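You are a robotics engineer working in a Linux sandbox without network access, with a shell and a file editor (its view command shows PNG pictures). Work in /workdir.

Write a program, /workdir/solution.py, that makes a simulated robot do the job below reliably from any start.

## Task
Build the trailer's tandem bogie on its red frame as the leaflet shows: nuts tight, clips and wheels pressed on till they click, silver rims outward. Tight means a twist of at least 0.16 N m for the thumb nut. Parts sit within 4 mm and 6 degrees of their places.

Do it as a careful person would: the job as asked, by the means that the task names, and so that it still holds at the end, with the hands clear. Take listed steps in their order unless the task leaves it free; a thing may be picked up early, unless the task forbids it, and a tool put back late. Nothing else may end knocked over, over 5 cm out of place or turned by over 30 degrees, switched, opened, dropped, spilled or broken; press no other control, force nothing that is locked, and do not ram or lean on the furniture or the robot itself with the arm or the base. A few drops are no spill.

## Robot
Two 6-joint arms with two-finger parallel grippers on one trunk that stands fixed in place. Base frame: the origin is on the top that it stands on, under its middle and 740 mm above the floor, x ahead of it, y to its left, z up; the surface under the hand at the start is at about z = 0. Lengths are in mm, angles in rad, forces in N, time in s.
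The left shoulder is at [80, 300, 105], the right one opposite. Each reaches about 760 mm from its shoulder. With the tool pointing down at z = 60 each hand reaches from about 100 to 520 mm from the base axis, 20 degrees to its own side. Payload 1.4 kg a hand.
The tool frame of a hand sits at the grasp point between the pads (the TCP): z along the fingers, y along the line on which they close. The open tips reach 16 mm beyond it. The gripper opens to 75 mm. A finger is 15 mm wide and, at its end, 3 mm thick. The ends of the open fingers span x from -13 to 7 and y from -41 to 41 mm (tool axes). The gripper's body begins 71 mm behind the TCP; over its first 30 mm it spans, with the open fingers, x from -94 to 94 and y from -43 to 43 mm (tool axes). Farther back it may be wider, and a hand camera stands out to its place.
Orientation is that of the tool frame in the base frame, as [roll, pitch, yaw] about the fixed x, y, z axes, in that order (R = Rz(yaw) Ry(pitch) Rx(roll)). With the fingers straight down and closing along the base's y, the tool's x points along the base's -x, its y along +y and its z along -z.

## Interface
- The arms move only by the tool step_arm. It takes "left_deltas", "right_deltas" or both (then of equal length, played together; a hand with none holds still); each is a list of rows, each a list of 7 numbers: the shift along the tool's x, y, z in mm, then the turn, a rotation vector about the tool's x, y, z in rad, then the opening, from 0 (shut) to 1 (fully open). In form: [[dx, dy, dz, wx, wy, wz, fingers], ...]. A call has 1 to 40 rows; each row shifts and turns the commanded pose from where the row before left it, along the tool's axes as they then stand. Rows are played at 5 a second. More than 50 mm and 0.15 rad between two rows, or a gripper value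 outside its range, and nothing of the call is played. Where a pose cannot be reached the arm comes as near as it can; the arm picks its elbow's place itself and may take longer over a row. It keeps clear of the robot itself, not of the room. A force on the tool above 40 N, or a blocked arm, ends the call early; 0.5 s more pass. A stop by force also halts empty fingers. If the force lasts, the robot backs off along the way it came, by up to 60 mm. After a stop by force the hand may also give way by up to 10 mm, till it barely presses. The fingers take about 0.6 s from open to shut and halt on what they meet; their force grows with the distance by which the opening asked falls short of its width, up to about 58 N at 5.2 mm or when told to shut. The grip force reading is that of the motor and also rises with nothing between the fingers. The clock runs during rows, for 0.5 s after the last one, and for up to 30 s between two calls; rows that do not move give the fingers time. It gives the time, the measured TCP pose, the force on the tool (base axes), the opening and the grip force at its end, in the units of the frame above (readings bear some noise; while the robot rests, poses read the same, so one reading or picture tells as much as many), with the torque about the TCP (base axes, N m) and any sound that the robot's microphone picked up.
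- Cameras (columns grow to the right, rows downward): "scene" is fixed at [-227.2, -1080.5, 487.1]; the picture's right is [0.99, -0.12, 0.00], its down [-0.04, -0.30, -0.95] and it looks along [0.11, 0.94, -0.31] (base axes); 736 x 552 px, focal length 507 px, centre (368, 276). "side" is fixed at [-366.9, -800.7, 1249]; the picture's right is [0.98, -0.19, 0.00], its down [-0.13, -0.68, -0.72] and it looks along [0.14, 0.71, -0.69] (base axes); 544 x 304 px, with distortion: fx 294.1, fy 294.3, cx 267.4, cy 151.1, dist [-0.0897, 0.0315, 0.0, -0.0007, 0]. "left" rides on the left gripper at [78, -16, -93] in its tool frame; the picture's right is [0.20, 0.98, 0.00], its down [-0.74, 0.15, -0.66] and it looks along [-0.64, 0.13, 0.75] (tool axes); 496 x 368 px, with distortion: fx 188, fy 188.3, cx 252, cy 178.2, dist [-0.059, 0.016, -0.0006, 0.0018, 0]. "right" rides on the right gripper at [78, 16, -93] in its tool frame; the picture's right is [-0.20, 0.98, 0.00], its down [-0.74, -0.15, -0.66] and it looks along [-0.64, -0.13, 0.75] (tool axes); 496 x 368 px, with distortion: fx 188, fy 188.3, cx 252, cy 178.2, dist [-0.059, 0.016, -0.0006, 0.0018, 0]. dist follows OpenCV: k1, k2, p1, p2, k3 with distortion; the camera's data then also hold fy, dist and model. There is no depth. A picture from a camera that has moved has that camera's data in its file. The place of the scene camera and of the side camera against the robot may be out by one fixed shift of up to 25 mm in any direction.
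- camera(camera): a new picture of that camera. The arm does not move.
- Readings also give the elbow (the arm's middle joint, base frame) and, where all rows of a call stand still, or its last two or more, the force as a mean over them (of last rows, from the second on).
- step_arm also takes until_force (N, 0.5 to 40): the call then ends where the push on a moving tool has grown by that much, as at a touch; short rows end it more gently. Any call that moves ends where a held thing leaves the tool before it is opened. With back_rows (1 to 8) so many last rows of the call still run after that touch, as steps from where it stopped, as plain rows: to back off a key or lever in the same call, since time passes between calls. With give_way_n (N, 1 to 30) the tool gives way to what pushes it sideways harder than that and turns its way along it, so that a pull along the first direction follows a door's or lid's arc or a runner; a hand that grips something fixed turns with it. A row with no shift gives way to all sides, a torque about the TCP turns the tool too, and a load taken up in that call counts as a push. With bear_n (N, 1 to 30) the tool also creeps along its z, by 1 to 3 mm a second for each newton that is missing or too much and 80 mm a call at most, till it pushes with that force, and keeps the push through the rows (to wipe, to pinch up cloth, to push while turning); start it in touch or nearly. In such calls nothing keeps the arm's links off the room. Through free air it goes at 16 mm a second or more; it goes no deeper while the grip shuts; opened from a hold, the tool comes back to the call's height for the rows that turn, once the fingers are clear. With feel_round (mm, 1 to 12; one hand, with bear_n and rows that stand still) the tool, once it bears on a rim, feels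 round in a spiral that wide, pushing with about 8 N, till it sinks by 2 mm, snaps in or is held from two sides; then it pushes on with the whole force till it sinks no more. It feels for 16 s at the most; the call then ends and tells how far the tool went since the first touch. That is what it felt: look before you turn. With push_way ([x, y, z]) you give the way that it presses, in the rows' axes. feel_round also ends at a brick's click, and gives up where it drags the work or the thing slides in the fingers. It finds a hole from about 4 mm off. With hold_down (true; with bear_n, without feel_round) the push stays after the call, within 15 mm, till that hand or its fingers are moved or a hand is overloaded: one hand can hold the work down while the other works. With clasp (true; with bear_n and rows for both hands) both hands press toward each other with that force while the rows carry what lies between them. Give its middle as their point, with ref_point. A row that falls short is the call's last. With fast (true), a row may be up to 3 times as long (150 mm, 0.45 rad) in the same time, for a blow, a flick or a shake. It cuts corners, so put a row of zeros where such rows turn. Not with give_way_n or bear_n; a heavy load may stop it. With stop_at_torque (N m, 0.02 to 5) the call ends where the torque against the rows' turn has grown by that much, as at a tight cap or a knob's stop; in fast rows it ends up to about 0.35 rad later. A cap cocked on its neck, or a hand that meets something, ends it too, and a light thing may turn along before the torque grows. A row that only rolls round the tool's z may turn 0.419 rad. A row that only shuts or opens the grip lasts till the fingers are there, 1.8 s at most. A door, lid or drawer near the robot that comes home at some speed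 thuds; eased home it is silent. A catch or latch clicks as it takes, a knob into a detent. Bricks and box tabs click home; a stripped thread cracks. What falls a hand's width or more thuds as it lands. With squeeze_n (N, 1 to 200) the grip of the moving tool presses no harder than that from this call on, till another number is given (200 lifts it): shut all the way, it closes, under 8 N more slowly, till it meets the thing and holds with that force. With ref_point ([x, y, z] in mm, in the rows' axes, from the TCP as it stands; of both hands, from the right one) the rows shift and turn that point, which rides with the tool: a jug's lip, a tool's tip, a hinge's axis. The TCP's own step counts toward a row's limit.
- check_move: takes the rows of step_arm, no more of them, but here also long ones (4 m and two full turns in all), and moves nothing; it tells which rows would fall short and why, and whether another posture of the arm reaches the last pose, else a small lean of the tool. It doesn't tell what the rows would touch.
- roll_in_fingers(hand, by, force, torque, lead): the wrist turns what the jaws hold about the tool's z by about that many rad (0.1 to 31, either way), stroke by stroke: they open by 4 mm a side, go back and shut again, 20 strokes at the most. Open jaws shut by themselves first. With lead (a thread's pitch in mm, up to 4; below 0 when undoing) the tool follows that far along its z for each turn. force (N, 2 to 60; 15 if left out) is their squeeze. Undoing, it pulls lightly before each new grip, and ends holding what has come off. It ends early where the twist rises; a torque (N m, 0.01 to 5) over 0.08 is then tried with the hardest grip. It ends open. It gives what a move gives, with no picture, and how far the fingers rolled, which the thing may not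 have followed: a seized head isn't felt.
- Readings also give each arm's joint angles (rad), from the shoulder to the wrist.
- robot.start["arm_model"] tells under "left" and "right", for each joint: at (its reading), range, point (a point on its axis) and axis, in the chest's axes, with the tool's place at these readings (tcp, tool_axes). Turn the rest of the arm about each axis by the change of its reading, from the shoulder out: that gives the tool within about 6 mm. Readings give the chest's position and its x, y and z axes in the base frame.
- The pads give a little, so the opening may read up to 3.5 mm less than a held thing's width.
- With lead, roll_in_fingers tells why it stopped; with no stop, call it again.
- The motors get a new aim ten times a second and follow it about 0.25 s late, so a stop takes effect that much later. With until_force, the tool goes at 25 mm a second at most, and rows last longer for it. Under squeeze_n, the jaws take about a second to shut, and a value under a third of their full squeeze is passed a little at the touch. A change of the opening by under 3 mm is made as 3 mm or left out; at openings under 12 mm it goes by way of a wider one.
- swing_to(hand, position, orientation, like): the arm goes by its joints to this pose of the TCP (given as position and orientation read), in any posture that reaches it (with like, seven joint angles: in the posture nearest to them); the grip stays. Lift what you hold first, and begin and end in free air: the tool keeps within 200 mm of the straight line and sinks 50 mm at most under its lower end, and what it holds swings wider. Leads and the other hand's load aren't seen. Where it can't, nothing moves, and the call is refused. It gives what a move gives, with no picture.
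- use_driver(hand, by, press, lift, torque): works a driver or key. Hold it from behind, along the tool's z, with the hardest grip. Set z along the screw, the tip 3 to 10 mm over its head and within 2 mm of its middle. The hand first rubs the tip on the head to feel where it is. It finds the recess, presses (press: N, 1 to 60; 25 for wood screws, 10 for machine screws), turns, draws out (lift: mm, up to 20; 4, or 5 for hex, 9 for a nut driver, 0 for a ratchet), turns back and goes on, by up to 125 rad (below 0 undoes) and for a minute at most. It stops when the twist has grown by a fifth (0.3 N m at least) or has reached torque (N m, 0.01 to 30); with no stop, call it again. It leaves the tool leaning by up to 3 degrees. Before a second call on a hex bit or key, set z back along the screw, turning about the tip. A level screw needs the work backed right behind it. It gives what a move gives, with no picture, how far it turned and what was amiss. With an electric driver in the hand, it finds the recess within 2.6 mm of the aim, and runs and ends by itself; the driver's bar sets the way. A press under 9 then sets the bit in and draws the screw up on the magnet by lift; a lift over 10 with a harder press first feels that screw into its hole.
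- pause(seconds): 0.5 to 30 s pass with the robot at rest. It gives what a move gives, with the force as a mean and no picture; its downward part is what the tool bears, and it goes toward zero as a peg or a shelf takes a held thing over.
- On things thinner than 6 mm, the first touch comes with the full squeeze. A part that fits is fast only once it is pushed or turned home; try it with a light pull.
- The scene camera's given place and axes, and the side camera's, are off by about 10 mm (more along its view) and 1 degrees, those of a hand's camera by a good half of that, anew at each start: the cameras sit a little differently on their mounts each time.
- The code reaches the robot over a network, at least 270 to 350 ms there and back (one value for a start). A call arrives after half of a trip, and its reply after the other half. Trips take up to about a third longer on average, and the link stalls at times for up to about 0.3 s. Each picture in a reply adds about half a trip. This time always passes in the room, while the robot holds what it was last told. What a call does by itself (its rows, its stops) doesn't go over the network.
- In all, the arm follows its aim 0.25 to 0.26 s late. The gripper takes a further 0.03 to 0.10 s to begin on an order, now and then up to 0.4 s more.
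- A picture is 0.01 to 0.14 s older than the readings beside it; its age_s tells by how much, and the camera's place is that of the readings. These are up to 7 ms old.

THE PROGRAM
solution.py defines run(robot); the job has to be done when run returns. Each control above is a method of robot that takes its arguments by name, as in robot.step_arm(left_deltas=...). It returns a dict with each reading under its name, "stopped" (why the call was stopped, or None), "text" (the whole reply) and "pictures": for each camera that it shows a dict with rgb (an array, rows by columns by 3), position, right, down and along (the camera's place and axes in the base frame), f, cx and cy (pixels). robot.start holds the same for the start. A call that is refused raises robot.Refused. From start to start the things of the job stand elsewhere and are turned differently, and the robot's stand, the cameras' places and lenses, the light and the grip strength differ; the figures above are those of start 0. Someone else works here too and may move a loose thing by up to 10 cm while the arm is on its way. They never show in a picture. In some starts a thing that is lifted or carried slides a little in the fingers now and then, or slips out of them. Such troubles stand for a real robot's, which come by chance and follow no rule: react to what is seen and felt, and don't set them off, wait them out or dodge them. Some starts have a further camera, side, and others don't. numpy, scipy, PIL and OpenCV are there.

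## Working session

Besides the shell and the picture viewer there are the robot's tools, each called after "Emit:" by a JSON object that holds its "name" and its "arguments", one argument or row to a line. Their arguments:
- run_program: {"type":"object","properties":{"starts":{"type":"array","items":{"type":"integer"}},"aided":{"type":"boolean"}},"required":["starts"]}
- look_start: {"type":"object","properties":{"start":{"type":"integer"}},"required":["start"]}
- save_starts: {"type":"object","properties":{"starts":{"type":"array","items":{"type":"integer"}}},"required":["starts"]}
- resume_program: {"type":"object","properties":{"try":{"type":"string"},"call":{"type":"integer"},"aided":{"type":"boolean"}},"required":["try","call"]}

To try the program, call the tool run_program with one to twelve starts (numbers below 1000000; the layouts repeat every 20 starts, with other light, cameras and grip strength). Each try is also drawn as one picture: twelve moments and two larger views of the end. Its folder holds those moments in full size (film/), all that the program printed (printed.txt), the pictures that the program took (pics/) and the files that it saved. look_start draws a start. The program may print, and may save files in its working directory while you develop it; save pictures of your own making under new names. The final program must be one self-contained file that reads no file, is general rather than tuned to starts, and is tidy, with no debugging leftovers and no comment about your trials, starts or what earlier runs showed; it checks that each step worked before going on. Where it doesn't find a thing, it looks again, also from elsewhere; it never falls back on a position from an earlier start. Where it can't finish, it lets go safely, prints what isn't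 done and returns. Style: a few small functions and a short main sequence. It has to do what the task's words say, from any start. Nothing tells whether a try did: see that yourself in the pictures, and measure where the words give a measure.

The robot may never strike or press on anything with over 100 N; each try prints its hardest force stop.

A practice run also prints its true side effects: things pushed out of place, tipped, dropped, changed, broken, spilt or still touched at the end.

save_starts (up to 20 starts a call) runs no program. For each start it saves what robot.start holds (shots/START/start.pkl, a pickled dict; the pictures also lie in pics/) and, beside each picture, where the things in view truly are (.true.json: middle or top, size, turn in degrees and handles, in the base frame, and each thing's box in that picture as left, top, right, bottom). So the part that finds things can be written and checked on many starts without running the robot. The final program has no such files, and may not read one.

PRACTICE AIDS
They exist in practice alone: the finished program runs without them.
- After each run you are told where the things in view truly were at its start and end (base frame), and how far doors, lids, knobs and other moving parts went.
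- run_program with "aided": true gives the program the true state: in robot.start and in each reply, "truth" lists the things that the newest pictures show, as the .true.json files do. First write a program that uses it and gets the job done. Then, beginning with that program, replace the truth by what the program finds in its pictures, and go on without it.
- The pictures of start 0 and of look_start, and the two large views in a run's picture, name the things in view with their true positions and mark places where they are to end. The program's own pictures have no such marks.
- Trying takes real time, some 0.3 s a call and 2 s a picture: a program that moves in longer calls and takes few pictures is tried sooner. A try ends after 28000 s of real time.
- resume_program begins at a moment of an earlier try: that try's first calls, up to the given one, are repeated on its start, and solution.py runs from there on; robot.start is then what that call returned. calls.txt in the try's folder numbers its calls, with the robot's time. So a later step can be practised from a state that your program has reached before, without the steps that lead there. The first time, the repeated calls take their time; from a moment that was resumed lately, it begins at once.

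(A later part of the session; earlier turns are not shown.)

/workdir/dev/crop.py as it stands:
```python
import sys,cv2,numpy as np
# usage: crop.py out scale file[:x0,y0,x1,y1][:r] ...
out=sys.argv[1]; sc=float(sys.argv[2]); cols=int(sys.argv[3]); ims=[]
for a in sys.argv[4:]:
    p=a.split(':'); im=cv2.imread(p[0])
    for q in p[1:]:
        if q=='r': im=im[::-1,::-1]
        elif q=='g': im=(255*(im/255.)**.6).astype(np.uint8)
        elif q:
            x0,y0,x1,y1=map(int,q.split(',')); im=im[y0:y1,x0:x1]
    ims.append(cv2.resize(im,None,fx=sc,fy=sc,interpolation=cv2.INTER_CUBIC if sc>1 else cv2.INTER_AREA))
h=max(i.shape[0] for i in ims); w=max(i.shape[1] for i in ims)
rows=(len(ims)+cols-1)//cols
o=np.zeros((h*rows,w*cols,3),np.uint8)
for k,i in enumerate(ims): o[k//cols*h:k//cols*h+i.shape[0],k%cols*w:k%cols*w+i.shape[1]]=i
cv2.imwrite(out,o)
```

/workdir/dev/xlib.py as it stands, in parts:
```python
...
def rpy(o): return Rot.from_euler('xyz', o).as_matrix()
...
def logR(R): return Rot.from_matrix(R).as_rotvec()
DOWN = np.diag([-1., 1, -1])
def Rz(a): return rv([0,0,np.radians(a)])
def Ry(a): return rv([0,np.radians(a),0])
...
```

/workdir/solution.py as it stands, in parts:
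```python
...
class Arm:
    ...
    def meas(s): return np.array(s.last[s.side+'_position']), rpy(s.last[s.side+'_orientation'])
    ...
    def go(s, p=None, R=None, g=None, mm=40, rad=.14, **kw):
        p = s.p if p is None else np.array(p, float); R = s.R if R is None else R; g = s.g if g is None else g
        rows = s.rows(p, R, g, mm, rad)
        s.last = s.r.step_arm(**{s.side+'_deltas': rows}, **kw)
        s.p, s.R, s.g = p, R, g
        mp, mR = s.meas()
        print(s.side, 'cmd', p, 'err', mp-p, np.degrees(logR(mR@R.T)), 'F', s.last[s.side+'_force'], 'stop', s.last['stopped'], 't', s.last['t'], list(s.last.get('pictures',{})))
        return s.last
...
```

```bash
cd /workdir; ls runs runs/002_start0 runs/002_start0/*/; cut -c1-600 runs/002_start0/printed.txt | head -60; cat runs/002_start0/calls.txt | cut -c1-200
```

```text
runs:
002_start0

runs/002_start0:
calls.txt
film
film.png
pics
printed.txt
solution.py

runs/002_start0/film/:
00_0s.png
01_0s.png
02_5s.png
03_5s.png
04_5s.png
05_5s.png
06_10s.png
07_10s.png
08_10s.png
09_10s.png
10_13s.png
11_13s.png

runs/002_start0/pics/:
000_left.json
000_left.png
000_right.json
000_right.png
000_scene.json
000_scene.png
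000_side.json
000_side.png
003_right.json
003_right.png
005_right.json
005_right.png
008_right.json
008_right.png
010_right.json
010_right.png
013_right.json
013_right.png
/workdir/runs/002_start0 ['.link', 'solution.py', 'printed.txt', 'pics'] True 2
['Refused', 'start']
right cmd [ 380. -200.  250.] err [  12.2  -73.6 -102.6] [0.49 1.32 0.37] F [-1.1, -0.4, -1.5] stop None t 1.1 []
t: 1.1
left_position: [396.4, 295.7, 127.2]
left_orientation: [-3.135, -0.009, -3.14]
left_force: [0.8, -0.5, -0.9]
left_wrist_torque: [-0.01, -0.01, -0.02]
left_opening: 75.0
left_gripper_force: 0.0
left_joint angles: [0.007, 0.435, 0.0, 1.286, 1.428, 1.564, 0.009]
left_elbow: [190.9, 299.2, 344.1]
right_position: [392.2, -273.6, 147.4]
right_orientation: [3.133, -0.023, -3.135]
right_force: [-1.1, -0.4, -1.5]
right_wrist_torque: [-0.01, -0.02, -0.02]
right_opening: 75.0
right_gripper_force: 0.0
right_joint angles: [0.066, 0.445, 0.0, 1.192, 1.525, 1.56, 0.059]
right_elbow: [192.8, -291.1, 343.1]
right hand out of reach, approached as far as the arm can: row 2 (row 2: joint 4 at its end (1 is at the shoulder); short by 43.0 mm and 0.0 rad)
right joints allow a turn about the tool's z of: [2.094, -2.094]
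chest position: [0.1, 0.1, 104.9]
chest axes: [[1.0, 0.0, 0.0], [0.0, 1.0, 0.0], [0.0, 0.0, 1.0]]
dict_keys(['stopped', 'text', 't', 'left_position', 'left_orientation', 'left_force', 'left_wrist_torque', 'left_opening', 'left_gripper_force', 'left_joint angles', 'left_elbow', 'right_position', 'right_orientation', 'right_force', 'right_wrist_torque', 'right_opening', 'right_gripper_force', 'right_joint angles', 'right_elbow', 'right hand out of reach, approached as far as the arm can', "right joints allow a turn about the tool's z of", 'chest position', 'chest axes', 'truth', 'pictures'])
right cmd [400. -60. 230.] err [  8.3 -71.7 -94.7] [0.86 1.03 0.95] F [-0.1, -0.7, 0.9] stop None t 2.9 []
taken dict_keys(['stopped', 'text', 'taken', 'truth', 'pictures'])
right cmd [480. -60. 200.] err [  7.1 -72.8 -92.2] [ 0.31 -0.07  0.35] F [-7.5, -2.4, -3.9] stop None t 4.8 []
right cmd [480.  60. 200.] err [   7.3 -114.1  -86.4] [ 1.42 -0.69  0.88] F [-2.7, -0.7, 0.9] stop None t 6.9 []
right cmd [330.  -6. 200.] err [ 118.8  -65.4 -102.2] [  0.38 -25.79   0.74] F [5.1, 3.6, 1.3] stop None t 8.7 []
right cmd [330.  -6. 120.] err [147.6 -64.2 -94.6] [  0.89 -24.26   0.51] F [4.0, 2.8, 1.1] stop None t 10.4 []
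right cmd [330.  -6. 120.] err [147.7 -64.1 -94.5] [  0.89 -24.38   0.51] F [5.5, 4.1, 1.1] stop None t 12.0 []
right cmd [330.  -6. 120.] err [147.6 -64.1 -94.5] [  0.89 -24.38   0.51] F [5.2, 2.6, -0.3] stop None t 13.2 []
[{'name': 'bogie frame', 'centre': [296.0, -6.0, 35.0], 'size': [110.0, 250.0, 70.0], 'yaw': -89.0, 'tilt': 0, 'foot_top_z': [0.0, 70.0]}, {'name': 'leaf spring', 'centre': [484.0, 436.0, 11.0], 'size': [14.0, 128.0, 22.0], 'yaw': 146.0, 'tilt': 0, 'foot_top_z': [0.0, 23.0]}, {'name': 'clamp washer', 'centre': [536.0, 302.0, 4.0], 'size': [18.0, 18.0, 8.0], 'yaw': 71.0, 'tilt': 0, 'foot_top_z': [0.0, 8.0]}, {'name': 'leaf spring', 'centre': [263.0, 142.0, 11.0], 'size': [14.0, 128.0, 22.0], 'yaw': 58.0, 'tilt': 0, 'foot_top_z': [0.0, 23.0]}, {'name': 'clamp washer', 'centre': [412.0, 546.0, 4.
1 1.1 s step_arm
2 2.9 s step_arm
3 3.2 s camera
4 4.8 s step_arm
5 5.2 s camera
6 6.9 s step_arm
7 7.2 s camera
8 8.7 s step_arm
9 9.0 s camera
10 10.4 s step_arm
11 10.8 s camera
12 12.0 s step_arm
13 13.2 s step_arm
```

View /workdir/runs/002_start0/film.png

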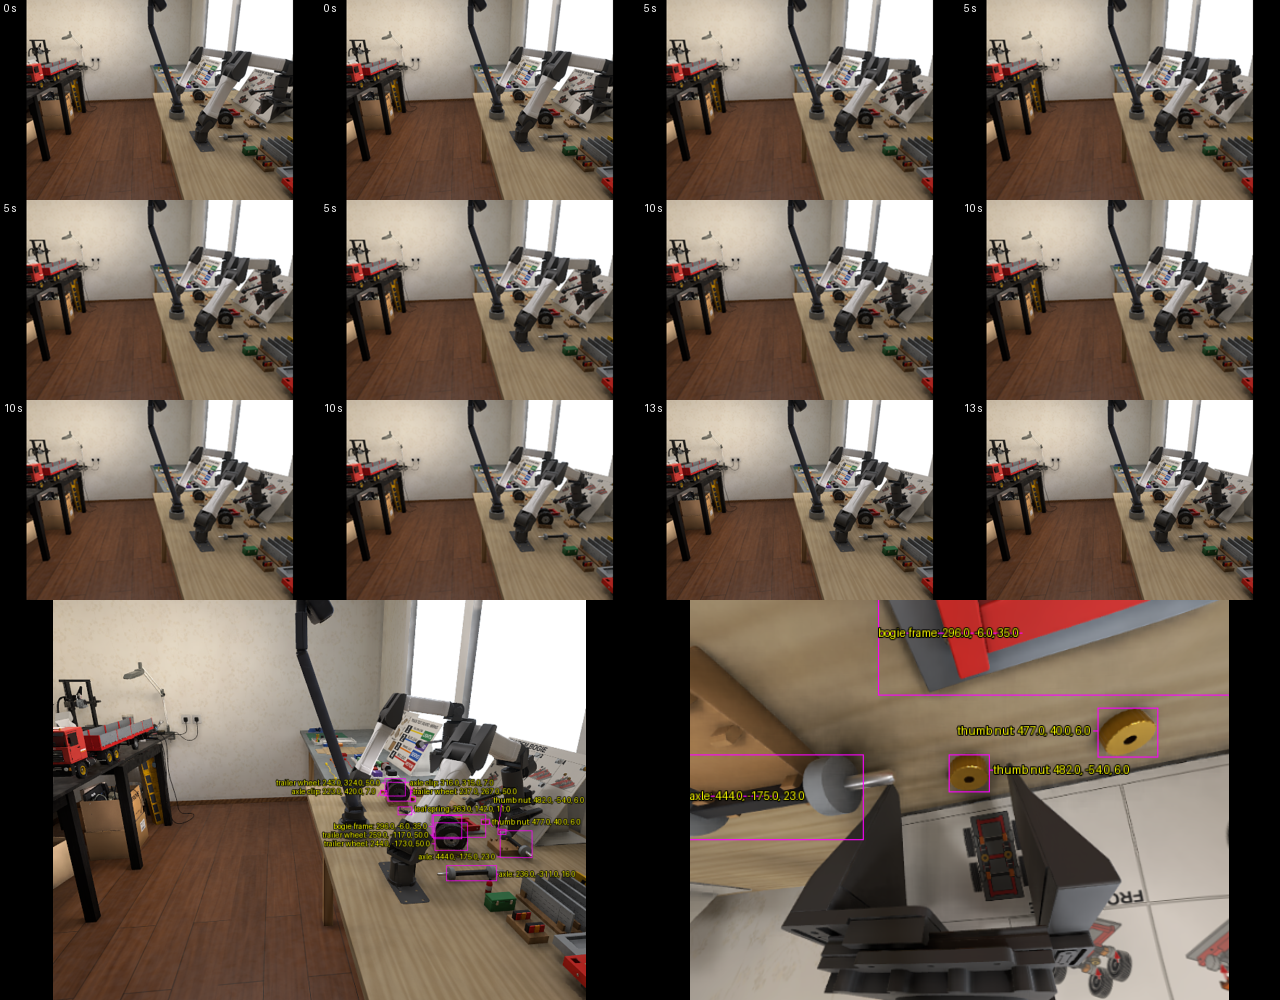

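```bash
cd /workdir; cat > dev/kin.py <<'E'
BASE = {'left': np.array([60., 300, 105]), 'right': np.array([60., -300, 105])}
SIGN = {'left': -1, 'right': 1}
LO = np.array([-2.583, -1.536, .035, -1.536, .035, -2.059]); HI = np.array([3.019, 2.059, 3.054, 1.536, 3.107, 2.059])
def rz(a): c,s=np.cos(a),np.sin(a); return np.array([[c,-s,0],[s,c,0],[0,0,1]])
def ry(a): c,s=np.cos(a),np.sin(a); return np.array([[c,0,s],[0,1,0],[-s,0,c]])
def rx(a): c,s=np.cos(a),np.sin(a); return np.array([[1,0,0],[0,c,-s],[0,s,c]])
def fk(side, q, full=False):
    s = SIGN[side]
    R1 = rz(s*q[0]); p2 = BASE[side]+R1@[20,0,0]
    R2 = R1@ry(q[1]); p3 = p2+R2@[0,0,264]
    R3 = R2@ry(q[2]); p4 = p3+R3@[-60,0,245]
    R4 = R3@ry(q[3]); p5 = p4+R4@[0,0,74]
    R5 = R4@rx(s*(q[4]-np.pi/2))
    R6 = R5@rz(s*q[5]); p = p5+R6@[44,0,166.3]
    if full: return p, R6, [BASE[side],p2,p3,p4,p5,p5], [s*R1[:,2],R1[:,1],R1[:,1],R1[:,1],s*R4[:,0],s*R5[:,2]]
    return p, R6
def ik(side, p, R):
    s = SIGN[side]
    w = p-R@[44,0,166.3]-BASE[side]
    a = np.arctan2(w[1], w[0]); M = rz(-a)@R
    z = M[:,2]
    b = -np.arcsin(np.clip(z[1],-1,1)); t = np.arctan2(z[0], z[2]) % (2*np.pi)
    N = (ry(t)@rx(b)).T@M; c = np.arctan2(N[1,0], N[0,0])
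    r, h = np.hypot(w[0], w[1])-20-74*np.sin(t), w[2]-74*np.cos(t)
    d = np.hypot(r,h); l1, l2 = 264, np.hypot(60,245)
    k = (d*d-l1*l1-l2*l2)/(2*l1*l2)
    if abs(k) > 1: return None
    e = np.arccos(k); q2 = np.arctan2(r,h)-np.arctan2(l2*np.sin(e), l1+l2*np.cos(e)); q3 = e+np.arctan2(60,245)
    return np.array([s*a, q2, q3, t-q2-q3, np.pi/2+s*b, s*c])
def margin(side, p, R):
    q = ik(side, np.array(p,float), R)
    return -9 if q is None else min((q-LO).min(), (HI-q).min())
E
cat dev/xlib.py dev/kin.py > dev/t.py; cat >> dev/t.py <<'E'
for s in (0,5,7):
    d=pickle.load(open(f'shots/{s}/start.pkl','rb'))
    for side in BASE:
        q=np.delete(d[side+'_joint angles'],2); p,R=fk(side,q)
        print(p-d[side+'_position'], np.degrees(logR(R@rpy(d[side+'_orientation']).T)), ik(side,p,R)-q)
p,R=fk('right',np.array([0.066, 0.445, 1.192, 1.525, 1.56, 0.059]));print(p)
for tilt in (0,10,20,30,45):
  for yaw in (0,90):
    print(tilt,yaw,[ (r,max([z for z in range(-50,500,5) if margin('right',[60+r,-300,z],Ry(-tilt)@Rz(yaw)@DOWN)>0.02] or [None])) for r in range(100,700,50)])
E
python3 dev/t.py
```

```text
[ 0.28  0.32 -0.08] [-0.01 -0.09  0.02] [ 0. -0.  0. -0.  0.  0.]
[ 0.07  0.17 -0.05] [ 0.02 -0.04  0.02] [ 0. -0.  0. -0.  0.  0.]
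[-0.3   0.07  0.17] [-0.01  0.03  0.03] [-0. -0. -0.  0.  0. -0.]
[ 0.15  0.23 -0.3 ] [0.   0.03 0.03] [-0. -0.  0.  0.  0. -0.]
[-0.04  0.19  0.06] [0.05 0.14 0.03] [-0. -0.  0. -0.  0. -0.]
[0.19 0.06 0.03] [-0.05 -0.09  0.09] [-0.  0. -0.  0.  0. -0.]
[ 392.24 -273.64  147.63]
0 0 [(100, 140), (150, 160), (200, 170), (250, 170), (300, 160), (350, 140), (400, 105), (450, 45), (500, None), (550, None), (600, None), (650, None)]
0 90 [(100, 120), (150, 150), (200, 165), (250, 170), (300, 170), (350, 160), (400, 135), (450, 100), (500, 30), (550, None), (600, None), (650, None)]
10 0 [(100, 160), (150, 190), (200, 205), (250, 210), (300, 205), (350, 195), (400, 165), (450, 125), (500, 45), (550, None), (600, None), (650, None)]
10 90 [(100, 135), (150, 175), (200, 200), (250, 215), (300, 220), (350, 210), (400, 195), (450, 170), (500, 120), (550, 30), (600, None), (650, None)]
20 0 [(100, 185), (150, 220), (200, 240), (250, 255), (300, 255), (350, 245), (400, 225), (450, 190), (500, 135), (550, 25), (600, None), (650, None)]
20 90 [(100, 145), (150, 205), (200, 240), (250, 260), (300, 265), (350, 265), (400, 255), (450, 235), (500, 195), (550, 130), (600, 5), (650, None)]
30 0 [(100, 215), (150, 260), (200, 285), (250, 295), (300, 300), (350, 295), (400, 280), (450, 250), (500, 200), (550, 130), (600, 10), (650, None)]
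30 90 [(100, 125), (150, 240), (200, 285), (250, 310), (300, 320), (350, 320), (400, 310), (450, 295), (500, 260), (550, 205), (600, 125), (650, -35)]
45 0 [(100, 280), (150, 325), (200, 355), (250, 370), (300, 375), (350, 370), (400, 355), (450, 330), (500, 290), (550, 240), (600, 170), (650, 60)]
45 90 [(100, 50), (150, 270), (200, 360), (250, 385), (300, 400), (350, 400), (400, 395), (450, 375), (500, 345), (550, 300), (600, 245), (650, 165)]
```

```bash
cd /workdir; cat > dev/cam.py <<'E'
def cam_axes(pic): return np.array([pic['right'],pic['down'],pic['along']]).T
def cam_K(pic): return np.array([[pic['f'],0,pic['cx']],[0,pic.get('fy',pic['f']),pic['cy']],[0,0,1.]]), np.array(pic.get('dist',np.zeros(5)),float)
def ray(pic, uv):
    K,D=cam_K(pic); n=cv2.undistortPointsIter(np.array(uv,float).reshape(-1,1,2),K,D,None,None,(3,30,1e-8)).reshape(-1,2)
    return np.c_[n,np.ones(len(n))]@cam_axes(pic).T
def onz(pic, uv, z=0):
    d=ray(pic,uv); p=np.array(pic['position']); return p+d*((z-p[2])/d[:,2])[:,None]
def proj(pic, P):
    K,D=cam_K(pic); c=(np.array(P,float).reshape(-1,3)-pic['position'])@cam_axes(pic)
    return cv2.projectPoints(c,np.zeros(3),np.zeros(3),K,D)[0].reshape(-1,2)
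def loadpic(f):
    import json
    d=json.load(open(f.replace('.png','.json'))); d={k:(np.array(v) if isinstance(v,list) else v) for k,v in d.items()}
    d['rgb']=cv2.imread(f)[:,:,::-1].copy(); return d
E
cat dev/xlib.py dev/kin.py dev/cam.py > dev/base.py; cat > dev/t.py <<'E'
from base import *
p=loadpic('shots/0/pics/000_right.png'); print(onz(p,[(362,175),(495,160)]))
p=loadpic('shots/0/pics/000_left.png'); print(onz(p,[(0,150),(215,175)]))
for s in range(0,20,3):
    d=pickle.load(open(f'shots/{s}/start.pkl','rb'))
    for side in BASE:
        R=rpy(d[side+'_orientation']); p=d['pictures'][side]
        print(s,side,R.T@(p['position']-d[side+'_position']), np.degrees(Rot.from_matrix(R.T@cam_axes(p)).as_euler('xyz')),p['f'],p['fy'],p['cx'],p['cy'],p['dist']*100,p['rgb'].shape)
    print('    scene',d['pictures']['scene']['position'],d['pictures']['scene']['rgb'].shape,d['pictures']['side']['position'])
E
python3 dev/t.py
```

```text
[[ 527.62 -147.98   -0.  ]
 [ 536.35   46.92    0.  ]]
[[531.22 -55.02   0.  ]
 [510.96 260.97  -0.  ]]
0 left [ 77.17 -16.19 -93.1 ] [-41.09  -0.12  78.16] 188.0 188.3 252.0 178.2 [-5.9   1.6  -0.06  0.18  0.  ] (368, 496, 3)
0 right [ 78.42  16.46 -94.77] [-41.09  -0.04 101.59] 188.0 188.3 252.0 178.2 [-5.9   1.6  -0.06  0.18  0.  ] (368, 496, 3)
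    scene [ -227.2 -1080.5   487.1] (552, 736, 3) [-366.9 -800.7 1249. ]
3 left [ 77.88 -15.89 -93.06] [-41.17   0.06  78.28] 188.0 188.3 252.0 178.2 [-5.9   1.6  -0.06  0.18  0.  ] (368, 496, 3)
3 right [ 76.61  16.14 -94.92] [-41.15   0.03 101.66] 188.0 188.3 252.0 178.2 [-5.9   1.6  -0.06  0.18  0.  ] (368, 496, 3)
    scene [-55.   11.6 614. ] (552, 736, 3) [-1501.  -1166.    954.5]
6 left [ 77.26 -16.25 -93.31] [-41.01  -0.04  78.24] 188.0 188.3 252.0 178.2 [-5.9   1.6  -0.06  0.18  0.  ] (368, 496, 3)
6 right [ 77.83  17.19 -94.86] [-41.07   0.05 101.67] 188.0 188.3 252.0 178.2 [-5.9   1.6  -0.06  0.18  0.  ] (368, 496, 3)
    scene [-1067.9  -625.8  1397.9] (552, 736, 3) [ -510.  -1169.7  1477.8]
9 left [ 77.44 -15.74 -93.29] [-41.12   0.03  78.24] 188.0 188.3 252.0 178.2 [-5.9   1.6  -0.06  0.18  0.  ] (368, 496, 3)
9 right [ 77.13  15.47 -94.45] [-41.05  -0.   101.69] 188.0 188.3 252.0 178.2 [-5.9   1.6  -0.06  0.18  0.  ] (368, 496, 3)
    scene [-1023.3  -995.5  1446.4] (552, 736, 3) [-1469.5  -400.7  1253.2]
12 left [ 77.81 -16.34 -93.48] [-41.09   0.04  78.3 ] 188.0 188.3 252.0 178.2 [-5.9   1.6  -0.06  0.18  0.  ] (368, 496, 3)
12 right [ 73.3   16.04 -89.82] [-41.08  -0.01 101.63] 188.0 188.3 252.0 178.2 [-5.9   1.6  -0.06  0.18  0.  ] (368, 496, 3)
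    scene [-1264.4  -336.3  1472.3] (552, 736, 3) [-1822.5 -1074.3  1452.9]
15 left [ 77.5  -16.44 -93.3 ] [-41.04   0.06  78.31] 188.0 188.3 252.0 178.2 [-5.9   1.6  -0.06  0.18  0.  ] (368, 496, 3)
15 right [ 76.44  16.1  -94.39] [-40.97  -0.04 101.79] 188.0 188.3 252.0 178.2 [-5.9   1.6  -0.06  0.18  0.  ] (368, 496, 3)
    scene [-1803.3 -1043.7   788.5] (552, 736, 3) [ -190.8 -1163.4   688.5]
18 left [ 77.36 -16.34 -93.31] [-41.01   0.07  78.22] 188.0 188.3 252.0 178.2 [-5.9   1.6  -0.06  0.18  0.  ] (368, 496, 3)
18 right [ 77.24  16.94 -94.54] [-40.98  -0.02 101.61] 188.0 188.3 252.0 178.2 [-5.9   1.6  -0.06  0.18  0.  ] (368, 496, 3)
    scene [ 540.4 -573.8 1281.3] (552, 736, 3) [-1356.9  -920.4   797.7]
```

```bash
cd /workdir; cat > dev/e1.py <<'E'
def swing(A,p,R):
    p=np.array(p,float); print('margin',margin(A.side,p,R))
    try:
        A.last=A.r.swing_to(hand=A.side,position=[float(v) for v in p],orientation=[float(v) for v in Rot.from_matrix(R).as_euler('xyz')])
    except A.r.Refused as e:
        print('refused',e); return
    A.p,A.R=p,R; mp,mR=A.meas()
    print(A.side,'swing',p,'err',mp-p,np.degrees(logR(mR@R.T)),'t',A.last['t'],A.last['stopped'])
def run(robot):
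    L, R = Arm(robot,'left'), Arm(robot,'right')
    swing(R,[420,-200,220],Rz(10)@Ry(-40)@DOWN)
    for z,x,t in ((240,560,50),(160,530,45),(110,500,40)):
        for y in (-70,30,130) if z!=160 else (130,30,-70):
            swing(R,[x,y,z],Rz(12)@Ry(-t)@DOWN)
            robot.camera(camera='right')
    swing(R,[400,-6,170],Rz(10)@Ry(-20)@DOWN)
    for p,M in (([340,-6,130],Rz(10)@DOWN),([300,-6,110],Rz(10)@DOWN),([296,-60,130],Rz(-60)@DOWN),([296,-40,100],Rz(-78)@DOWN),([296,0,100],Rz(100)@DOWN),([296,40,120],Rz(100)@DOWN)):
        swing(R,p,M)
        robot.camera(camera='right')
    for k in range(3): R.go()
    for k in range(6): R.go(R.p+[1,0,0])
    for k in range(6): R.go(R.p+[0,0,1])
    for k in range(6): R.go(R.p+[0,0,-1])
E
cat dev/base.py dev/e1.py > solution.py
```

```text
(no output)
```

Emit:
{"name": "run_program", "arguments": {
  "starts": [0]
}}

```text
start 0: the program ran to its end; ended at 47 s after 53 calls; force stops 0; side effects: none; picture: runs/003_start0/film.png
truly, at the start (base frame, mm): bogie frame middle [296.0, -6.0, 35.0], turned -89.0 degrees; leaf spring middle [484.0, 436.0, 11.0], turned 146.0 degrees; clamp washer middle [536.0, 302.0, 4.0], turned 71.0 degrees; leaf spring middle [263.0, 142.0, 11.0], turned 58.0 degrees; clamp washer middle [412.0, 546.0, 4.0], turned 48.0 degrees; axle middle [236.0, -311.0, 16.0], turned -2.0 degrees; axle middle [444.0, -175.0, 23.0], turned -95.0 degrees; thumb nut middle [477.0, 40.0, 6.0], turned -29.0 degrees; thumb nut middle [482.0, -54.0, 6.0], turned 23.0 degrees; trailer wheel middle [243.0, 324.0, 50.0], turned -96.0 degrees; trailer wheel middle [259.0, -117.0, 50.0], turned -105.0 degrees; trailer wheel middle [237.0, 267.0, 50.0], turned -96.0 degrees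; trailer wheel middle [244.0, -173.0, 50.0], turned -105.0 degrees; axle clip middle [316.0, 315.0, 7.0], turned -34.0 degrees; axle clip middle [223.0, 420.0, 7.0], turned -148.0 degrees; axle clip middle [598.0, 330.0, 7.0], turned 138.0 degrees
truly, at the end (base frame, mm): bogie frame middle [296.0, -6.0, 35.0], turned -89.0 degrees; leaf spring middle [484.0, 436.0, 11.0], turned 146.0 degrees; clamp washer middle [536.0, 302.0, 4.0], turned 71.0 degrees; leaf spring middle [263.0, 142.0, 11.0], turned 58.0 degrees; clamp washer middle [412.0, 546.0, 4.0], turned 48.0 degrees; axle middle [236.0, -311.0, 16.0], turned -2.0 degrees; axle middle [444.0, -175.0, 23.0], turned -95.0 degrees; thumb nut middle [477.0, 40.0, 6.0], turned -29.0 degrees; thumb nut middle [482.0, -54.0, 6.0], turned 23.0 degrees; trailer wheel middle [243.0, 324.0, 50.0], turned -96.0 degrees; trailer wheel middle [259.0, -117.0, 50.0], turned -105.0 degrees; trailer wheel middle [237.0, 267.0, 50.0], turned -96.0 degrees; trailer wheel middle [244.0, -173.0, 50.0], turned -105.0 degrees; axle clip middle [316.0, 315.0, 7.0], turned -34.0 degrees; axle clip middle [223.0, 420.0, 7.0], turned -148.0 degrees; axle clip middle [598.0, 330.0, 7.0], turned 138.0 degrees
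481218
refused it found no way there; nothing moved
margin 0.1589257596197009
right swing [296.   0. 100.] err [-0.4 -3.5  2. ] [ 0.05 -0.32 -0.5 ] t 22.7 None
margin -0.05259370314329059
refused it found no way there; nothing moved
right cmd [296.   0. 100.] err [-0.5 -3.3  2.1] [ 0.17 -0.3  -0.5 ] F [-3.0, -3.9, -1.1] stop None t 25.0 []
right cmd [296.   0. 100.] err [-0.5 -3.2  2.1] [ 0.17 -0.3  -0.44] F [-1.7, -3.3, -1.1] stop None t 26.1 []
right cmd [296.   0. 100.] err [-0.4 -3.1  2.1] [ 0.17 -0.3  -0.44] F [-2.7, -4.4, -0.9] stop None t 27.1 []
right cmd [297.   0. 100.] err [-0.6 -3.   1.7] [ 0.17 -0.3  -0.44] F [-2.3, -2.7, -1.7] stop None t 28.2 []
right cmd [298.   0. 100.] err [-0.6 -2.8  2. ] [ 0.18 -0.35 -0.27] F [-2.4, -3.3, -1.3] stop None t 29.3 []
right cmd [299.   0. 100.] err [ 0.  -2.2  2.5] [ 0.37 -0.44 -0.16] F [-2.5, -2.5, -1.4] stop None t 30.4 []
right cmd [300.   0. 100.] err [-0.9 -2.1  2.5] [ 0.37 -0.44 -0.16] F [-2.6, -2.8, -1.6] stop None t 31.4 []
right cmd [301.   0. 100.] err [-1.4 -1.6  2.1] [ 0.37 -0.44 -0.16] F [-2.4, -3.5, -1.7] stop None t 32.5 []
right cmd [302.   0. 100.] err [-1.9 -1.   1.7] [ 0.37 -0.44 -0.1 ] F [-2.2, -3.1, -1.4] stop None t 33.5 []
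right cmd [302.   0. 101.] err [-1.4 -0.3  2. ] [ 0.29 -0.33 -0.21] F [-4.7, -5.3, -3.2] stop None t 34.7 []
right cmd [302.   0. 102.] err [-0.9 -0.6  2.1] [ 0.18 -0.35 -0.21] F [-3.8, -4.3, -2.6] stop None t 35.7 []
right cmd [302.   0. 103.] err [-1.1 -0.8  1.4] [ 0.17 -0.3  -0.21] F [-3.1, -3.7, -2.0] stop None t 36.8 []
right cmd [302.   0. 104.] err [-0.8 -0.5  2. ] [ 0.19 -0.41 -0.21] F [-4.2, -5.6, -2.7] stop None t 37.9 []
right cmd [302.   0. 105.] err [-0.7 -0.5  1.4] [ 0.3  -0.39 -0.21] F [-3.5, -3.0, -1.3] stop None t 38.9 []
right cmd [302.   0. 106.] err [-0.6 -0.7  0.7] [ 0.3  -0.39 -0.21] F [-2.6, -2.9, -2.9] stop None t 40.0 []
right cmd [302.   0. 105.] err [-0.6 -0.6  2. ] [ 0.3  -0.39 -0.21] F [-2.8, -4.3, -2.6] stop None t 41.0 []
right cmd [302.   0. 104.] err [-0.2  0.   2.9] [ 0.3  -0.39 -0.21] F [-1.4, -1.6, -1.2] stop None t 42.0 []
right cmd [302.   0. 103.] err [0.1 0.  3.9] [ 0.37 -0.44 -0.22] F [-1.7, -0.6, 0.5] stop None t 43.2 []
right cmd [302.   0. 102.] err [0.2 0.  4.9] [ 0.37 -0.44 -0.22] F [0.1, 2.6, 1.1] stop None t 44.2 []
right cmd [302.   0. 101.] err [0.4 0.9 5. ] [ 0.37 -0.44 -0.22] F [0.5, 1.0, 1.6] stop None t 45.3 []
right cmd [302.   0. 100.] err [0.5 1.1 5.9] [ 0.39 -0.55 -0.22] F [0.4, 1.3, 0.7] stop None t 46.4 []
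```

```bash
cd /workdir; head -32 runs/003_start0/printed.txt | grep -v margin| cut -c1-120; cd runs/003_start0/pics; F=$(ls *_right.png | tail -n +2); echo $F; python3 /workdir/dev/crop.py /workdir/dev/v.png 1 3 $(for f in $(echo $F | cut -d' ' -f1-9); do echo $f:r; done)
```

```text
right swing [ 420. -200.  220.] err [1.  0.5 1.7] [0.22 0.16 0.38] t 1.3 None
right swing [560. -70. 240.] err [-4.1 -3.3 -0.1] [-0.08  0.49  0.55] t 2.9 None
refused it found no way there; nothing moved
refused it found no way there; nothing moved
refused it found no way there; nothing moved
right swing [530.  30. 160.] err [-1.8  0.   1.8] [0.13 0.11 0.61] t 7.1 None
right swing [530. -70. 160.] err [ 1.6  1.7 -1.9] [-0.31  0.37 -0.39] t 9.0 None
right swing [500. -70. 110.] err [ 2.1 -2.8 -5.6] [-1.04  0.48 -0.06] t 10.8 None
right swing [500.  30. 110.] err [-0.7 -1.6  3.4] [ 0.26 -0.23  0.29] t 12.7 None
refused it found no way there; nothing moved
right swing [400.  -6. 170.] err [  2.5  -2.2 -13.3] [-1.28  0.82 -0.16] t 15.3 None
refused it found no way there; nothing moved
right swing [300.  -6. 110.] err [ 4.8  0.1 -4.9] [-0.52  0.14  0.12] t 17.5 None
right swing [296. -60. 130.] err [ 0.1  1.  -2. ] [-0.55  0.38  0.78] t 19.4 None
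refused it found no way there; nothing moved
right swing [296.   0. 100.] err [-0.4 -3.5  2. ] [ 0.05 -0.32 -0.5 ] t 22.7 None
003_right.png 005_right.png 007_right.png 010_right.png 012_right.png 014_right.png 017_right.png 019_right.png 021_right.png 024_right.png 027_right.png 029_right.png 031_right.png 034_right.png 036_right.png
```

View /workdir/dev/v.png

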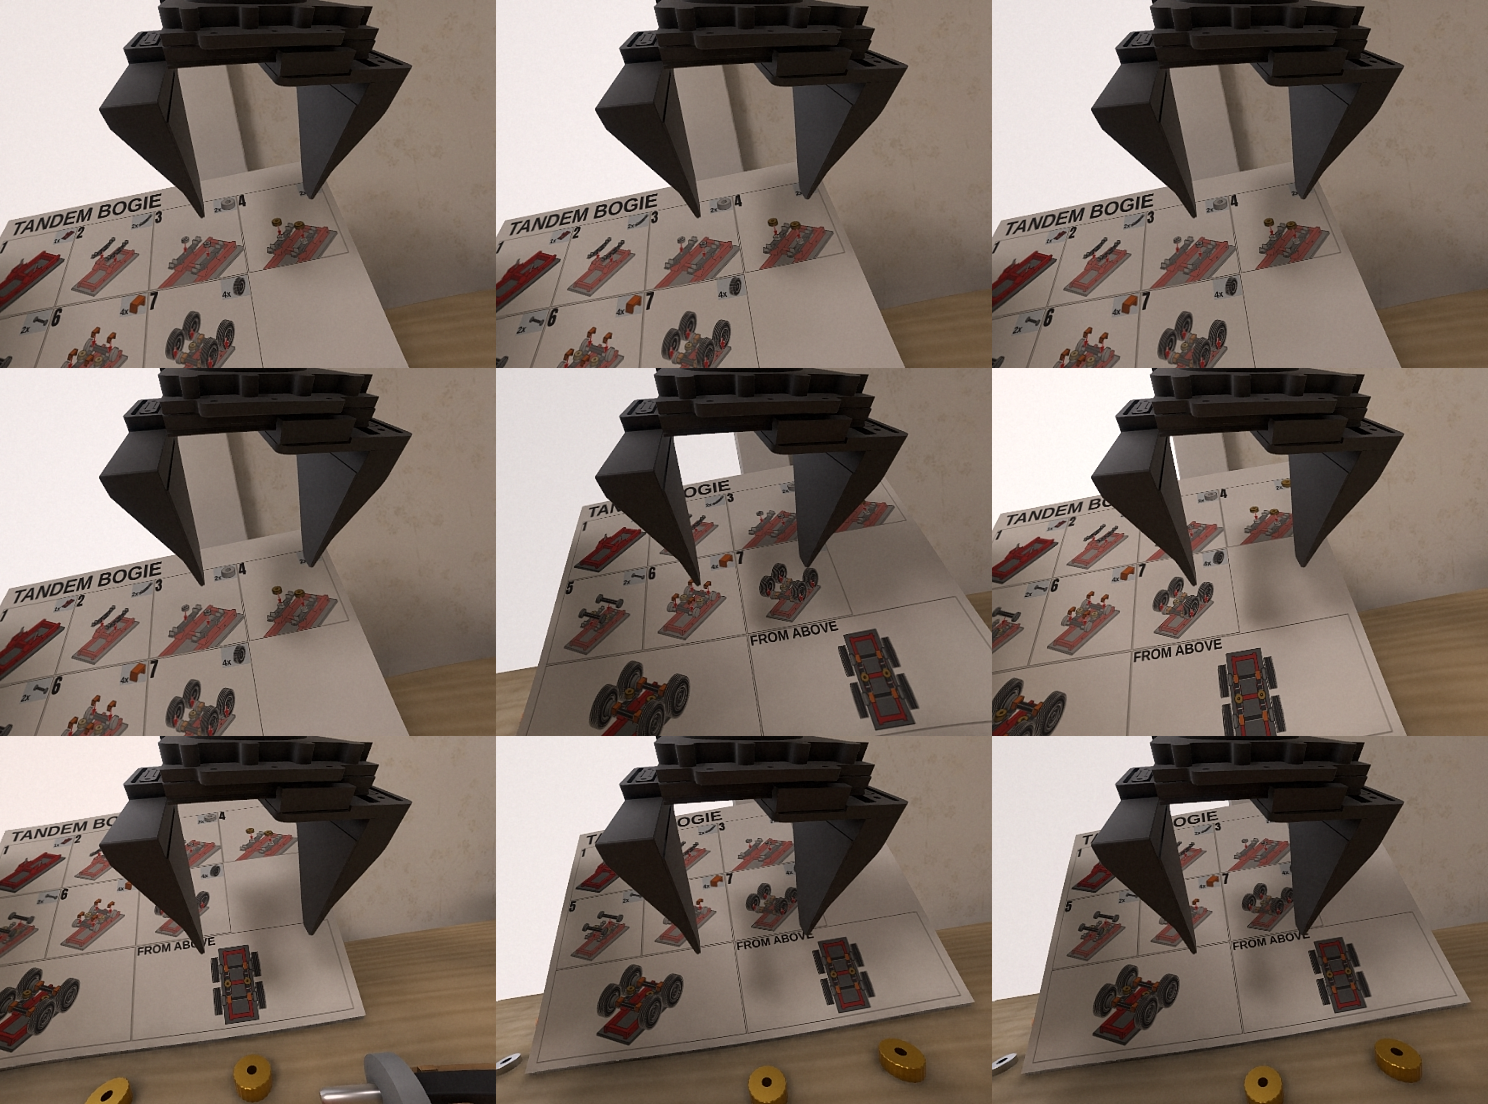

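```bash
cd /workdir/runs/003_start0/pics; python3 /workdir/dev/crop.py /workdir/dev/v.png 4 1 003_right.png:r:0,190,360,368:g 012_right.png:r:60,190,460,368:g;  python3 /workdir/dev/crop.py /workdir/dev/v2.png 1.6 2 027_right.png:r 029_right.png:r 034_right.png:r 024_right.png:r
```

```text
(no output)
```

View /workdir/dev/v.png

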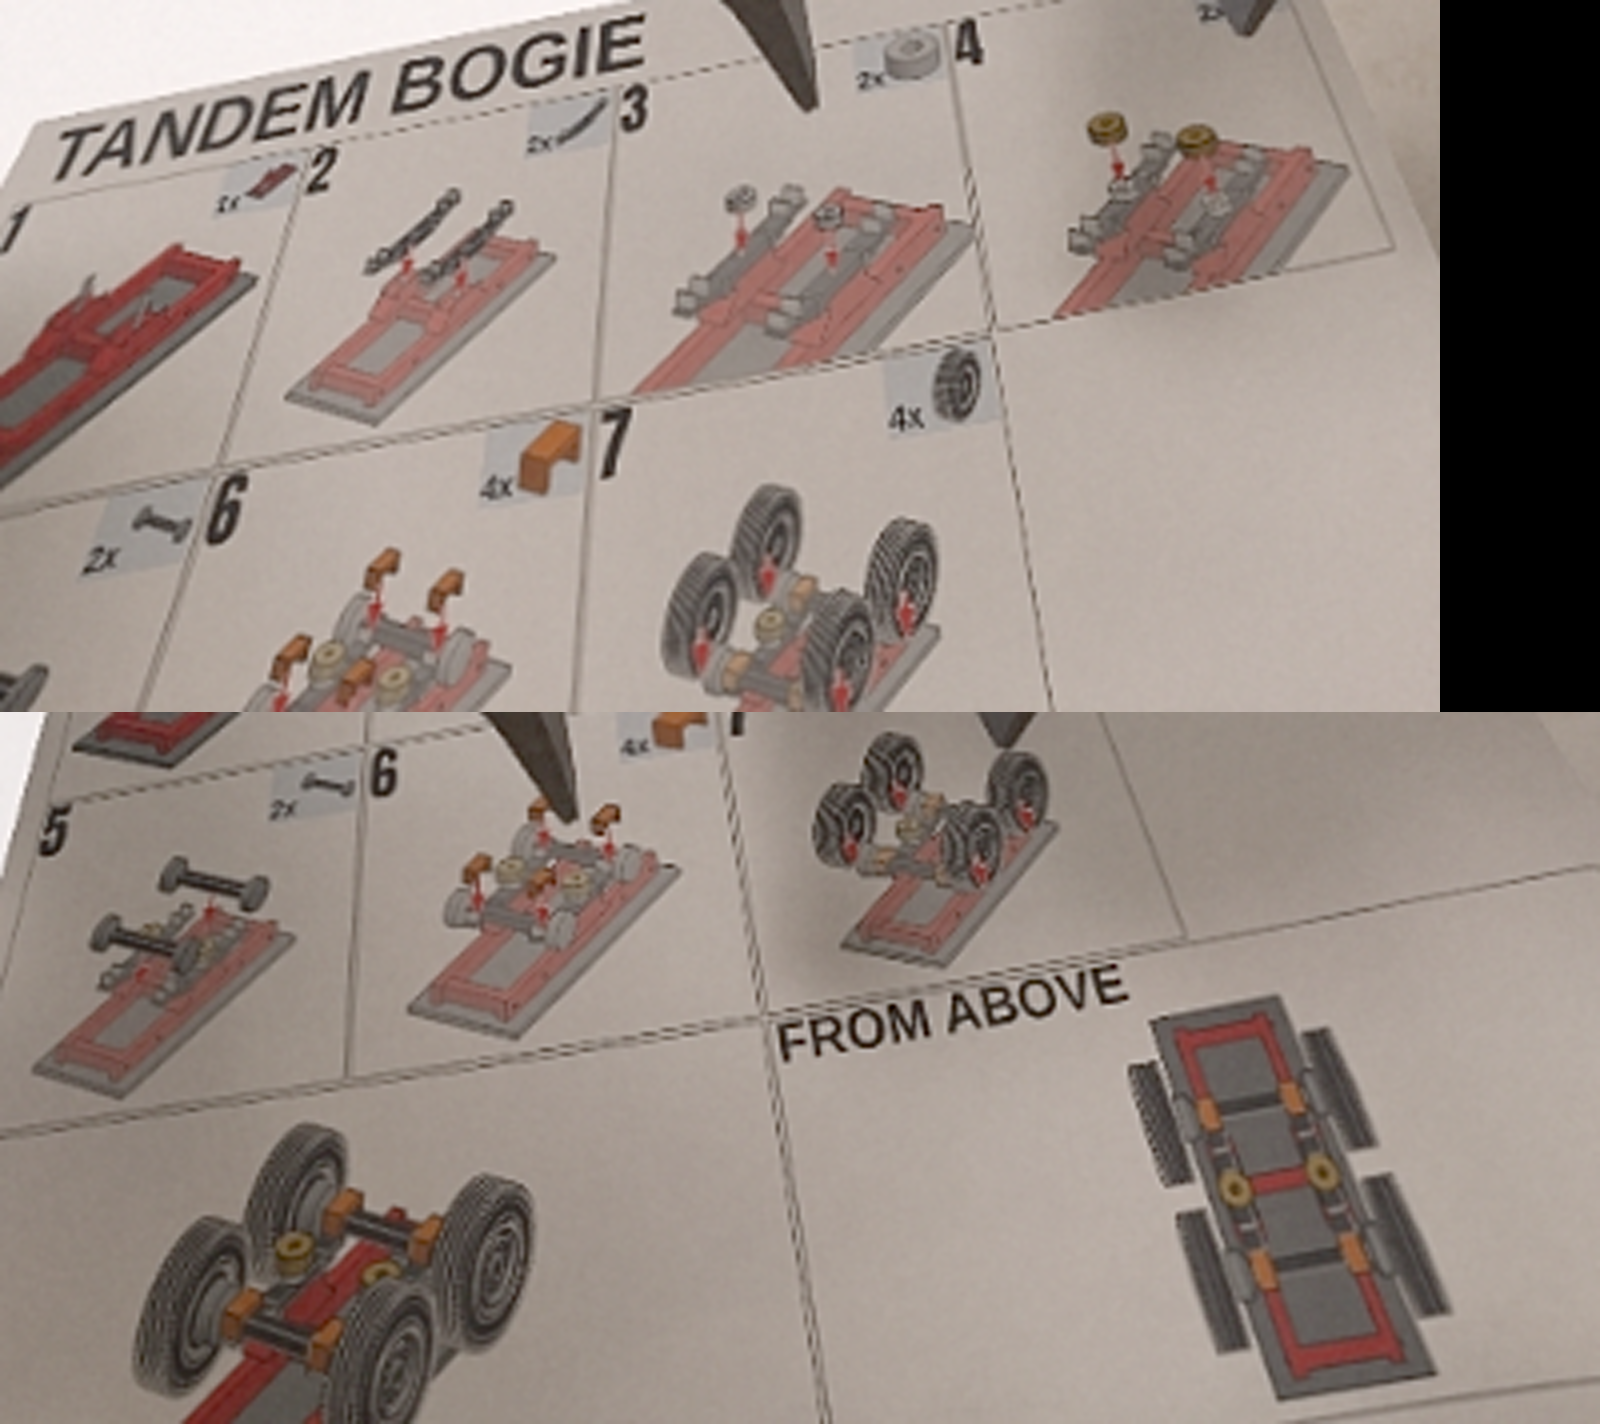

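View /workdir/dev/v2.png

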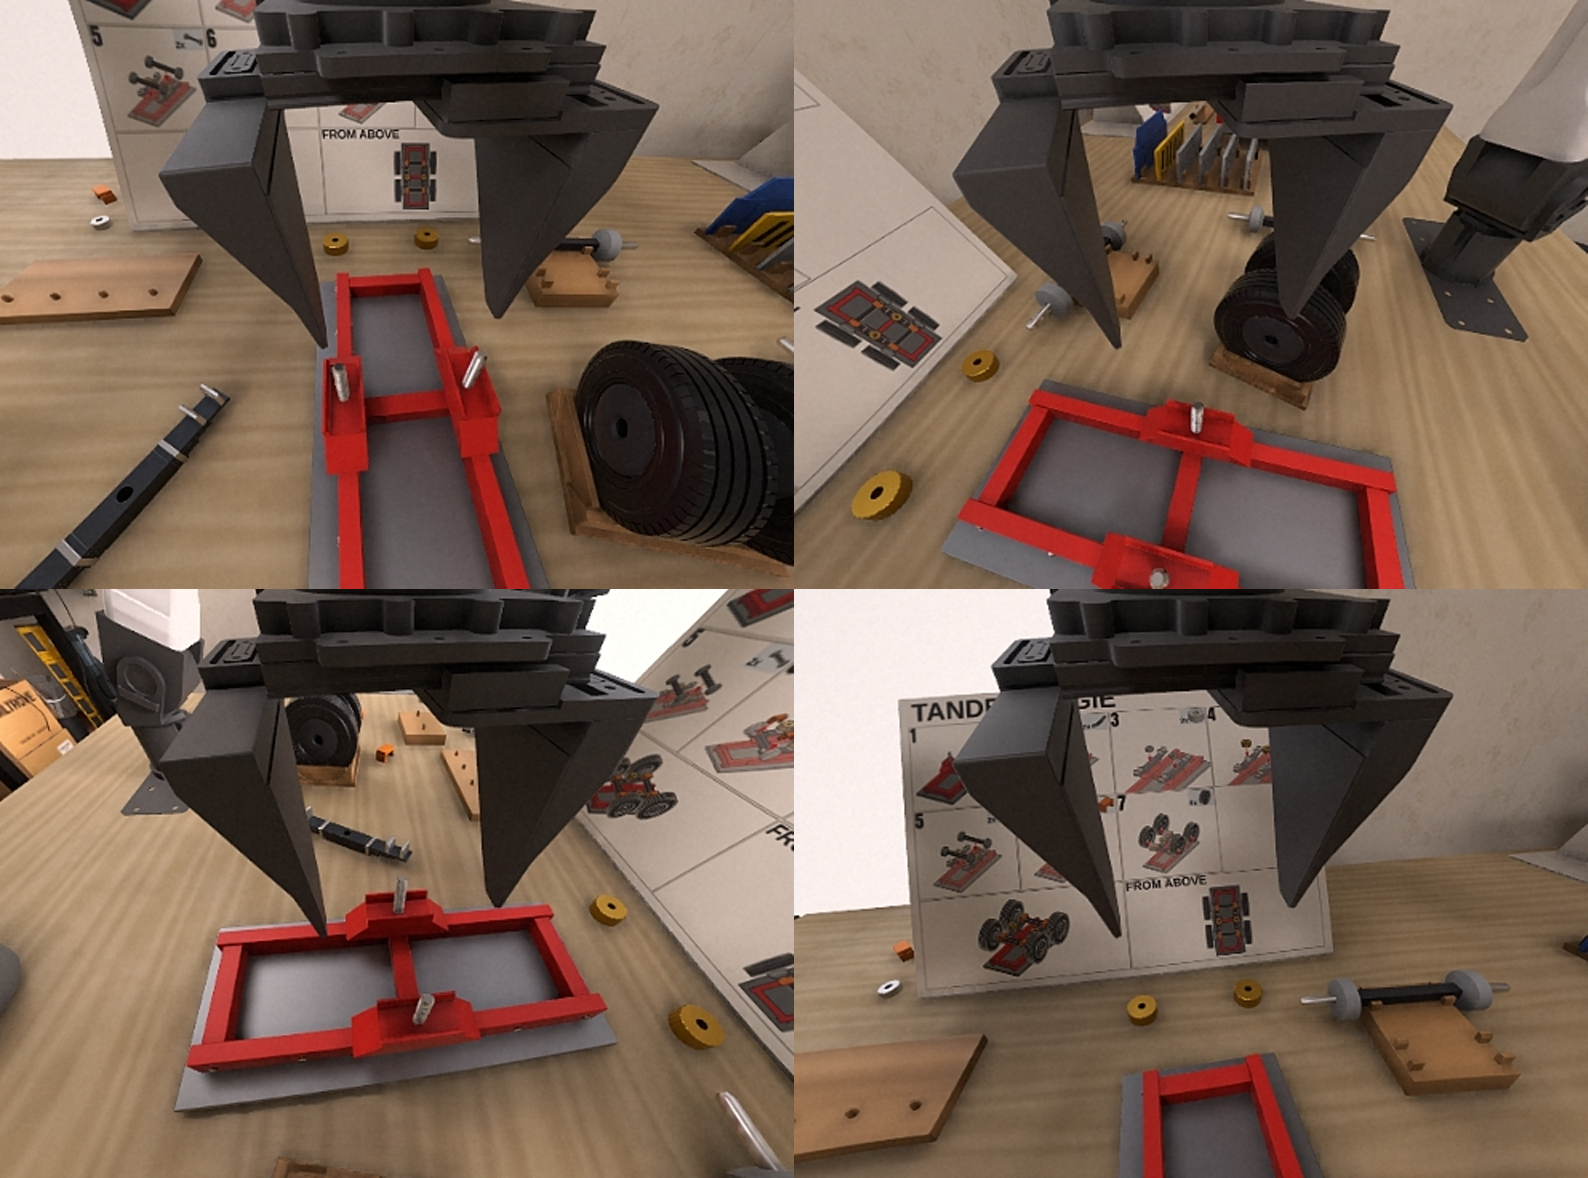

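```bash
cd /workdir; python3 dev/crop.py dev/v.png 0.75 5 $(for s in $(seq 0 19); do echo shots/$s/pics/000_left.png:r; done)
```

```text
(no output)
```

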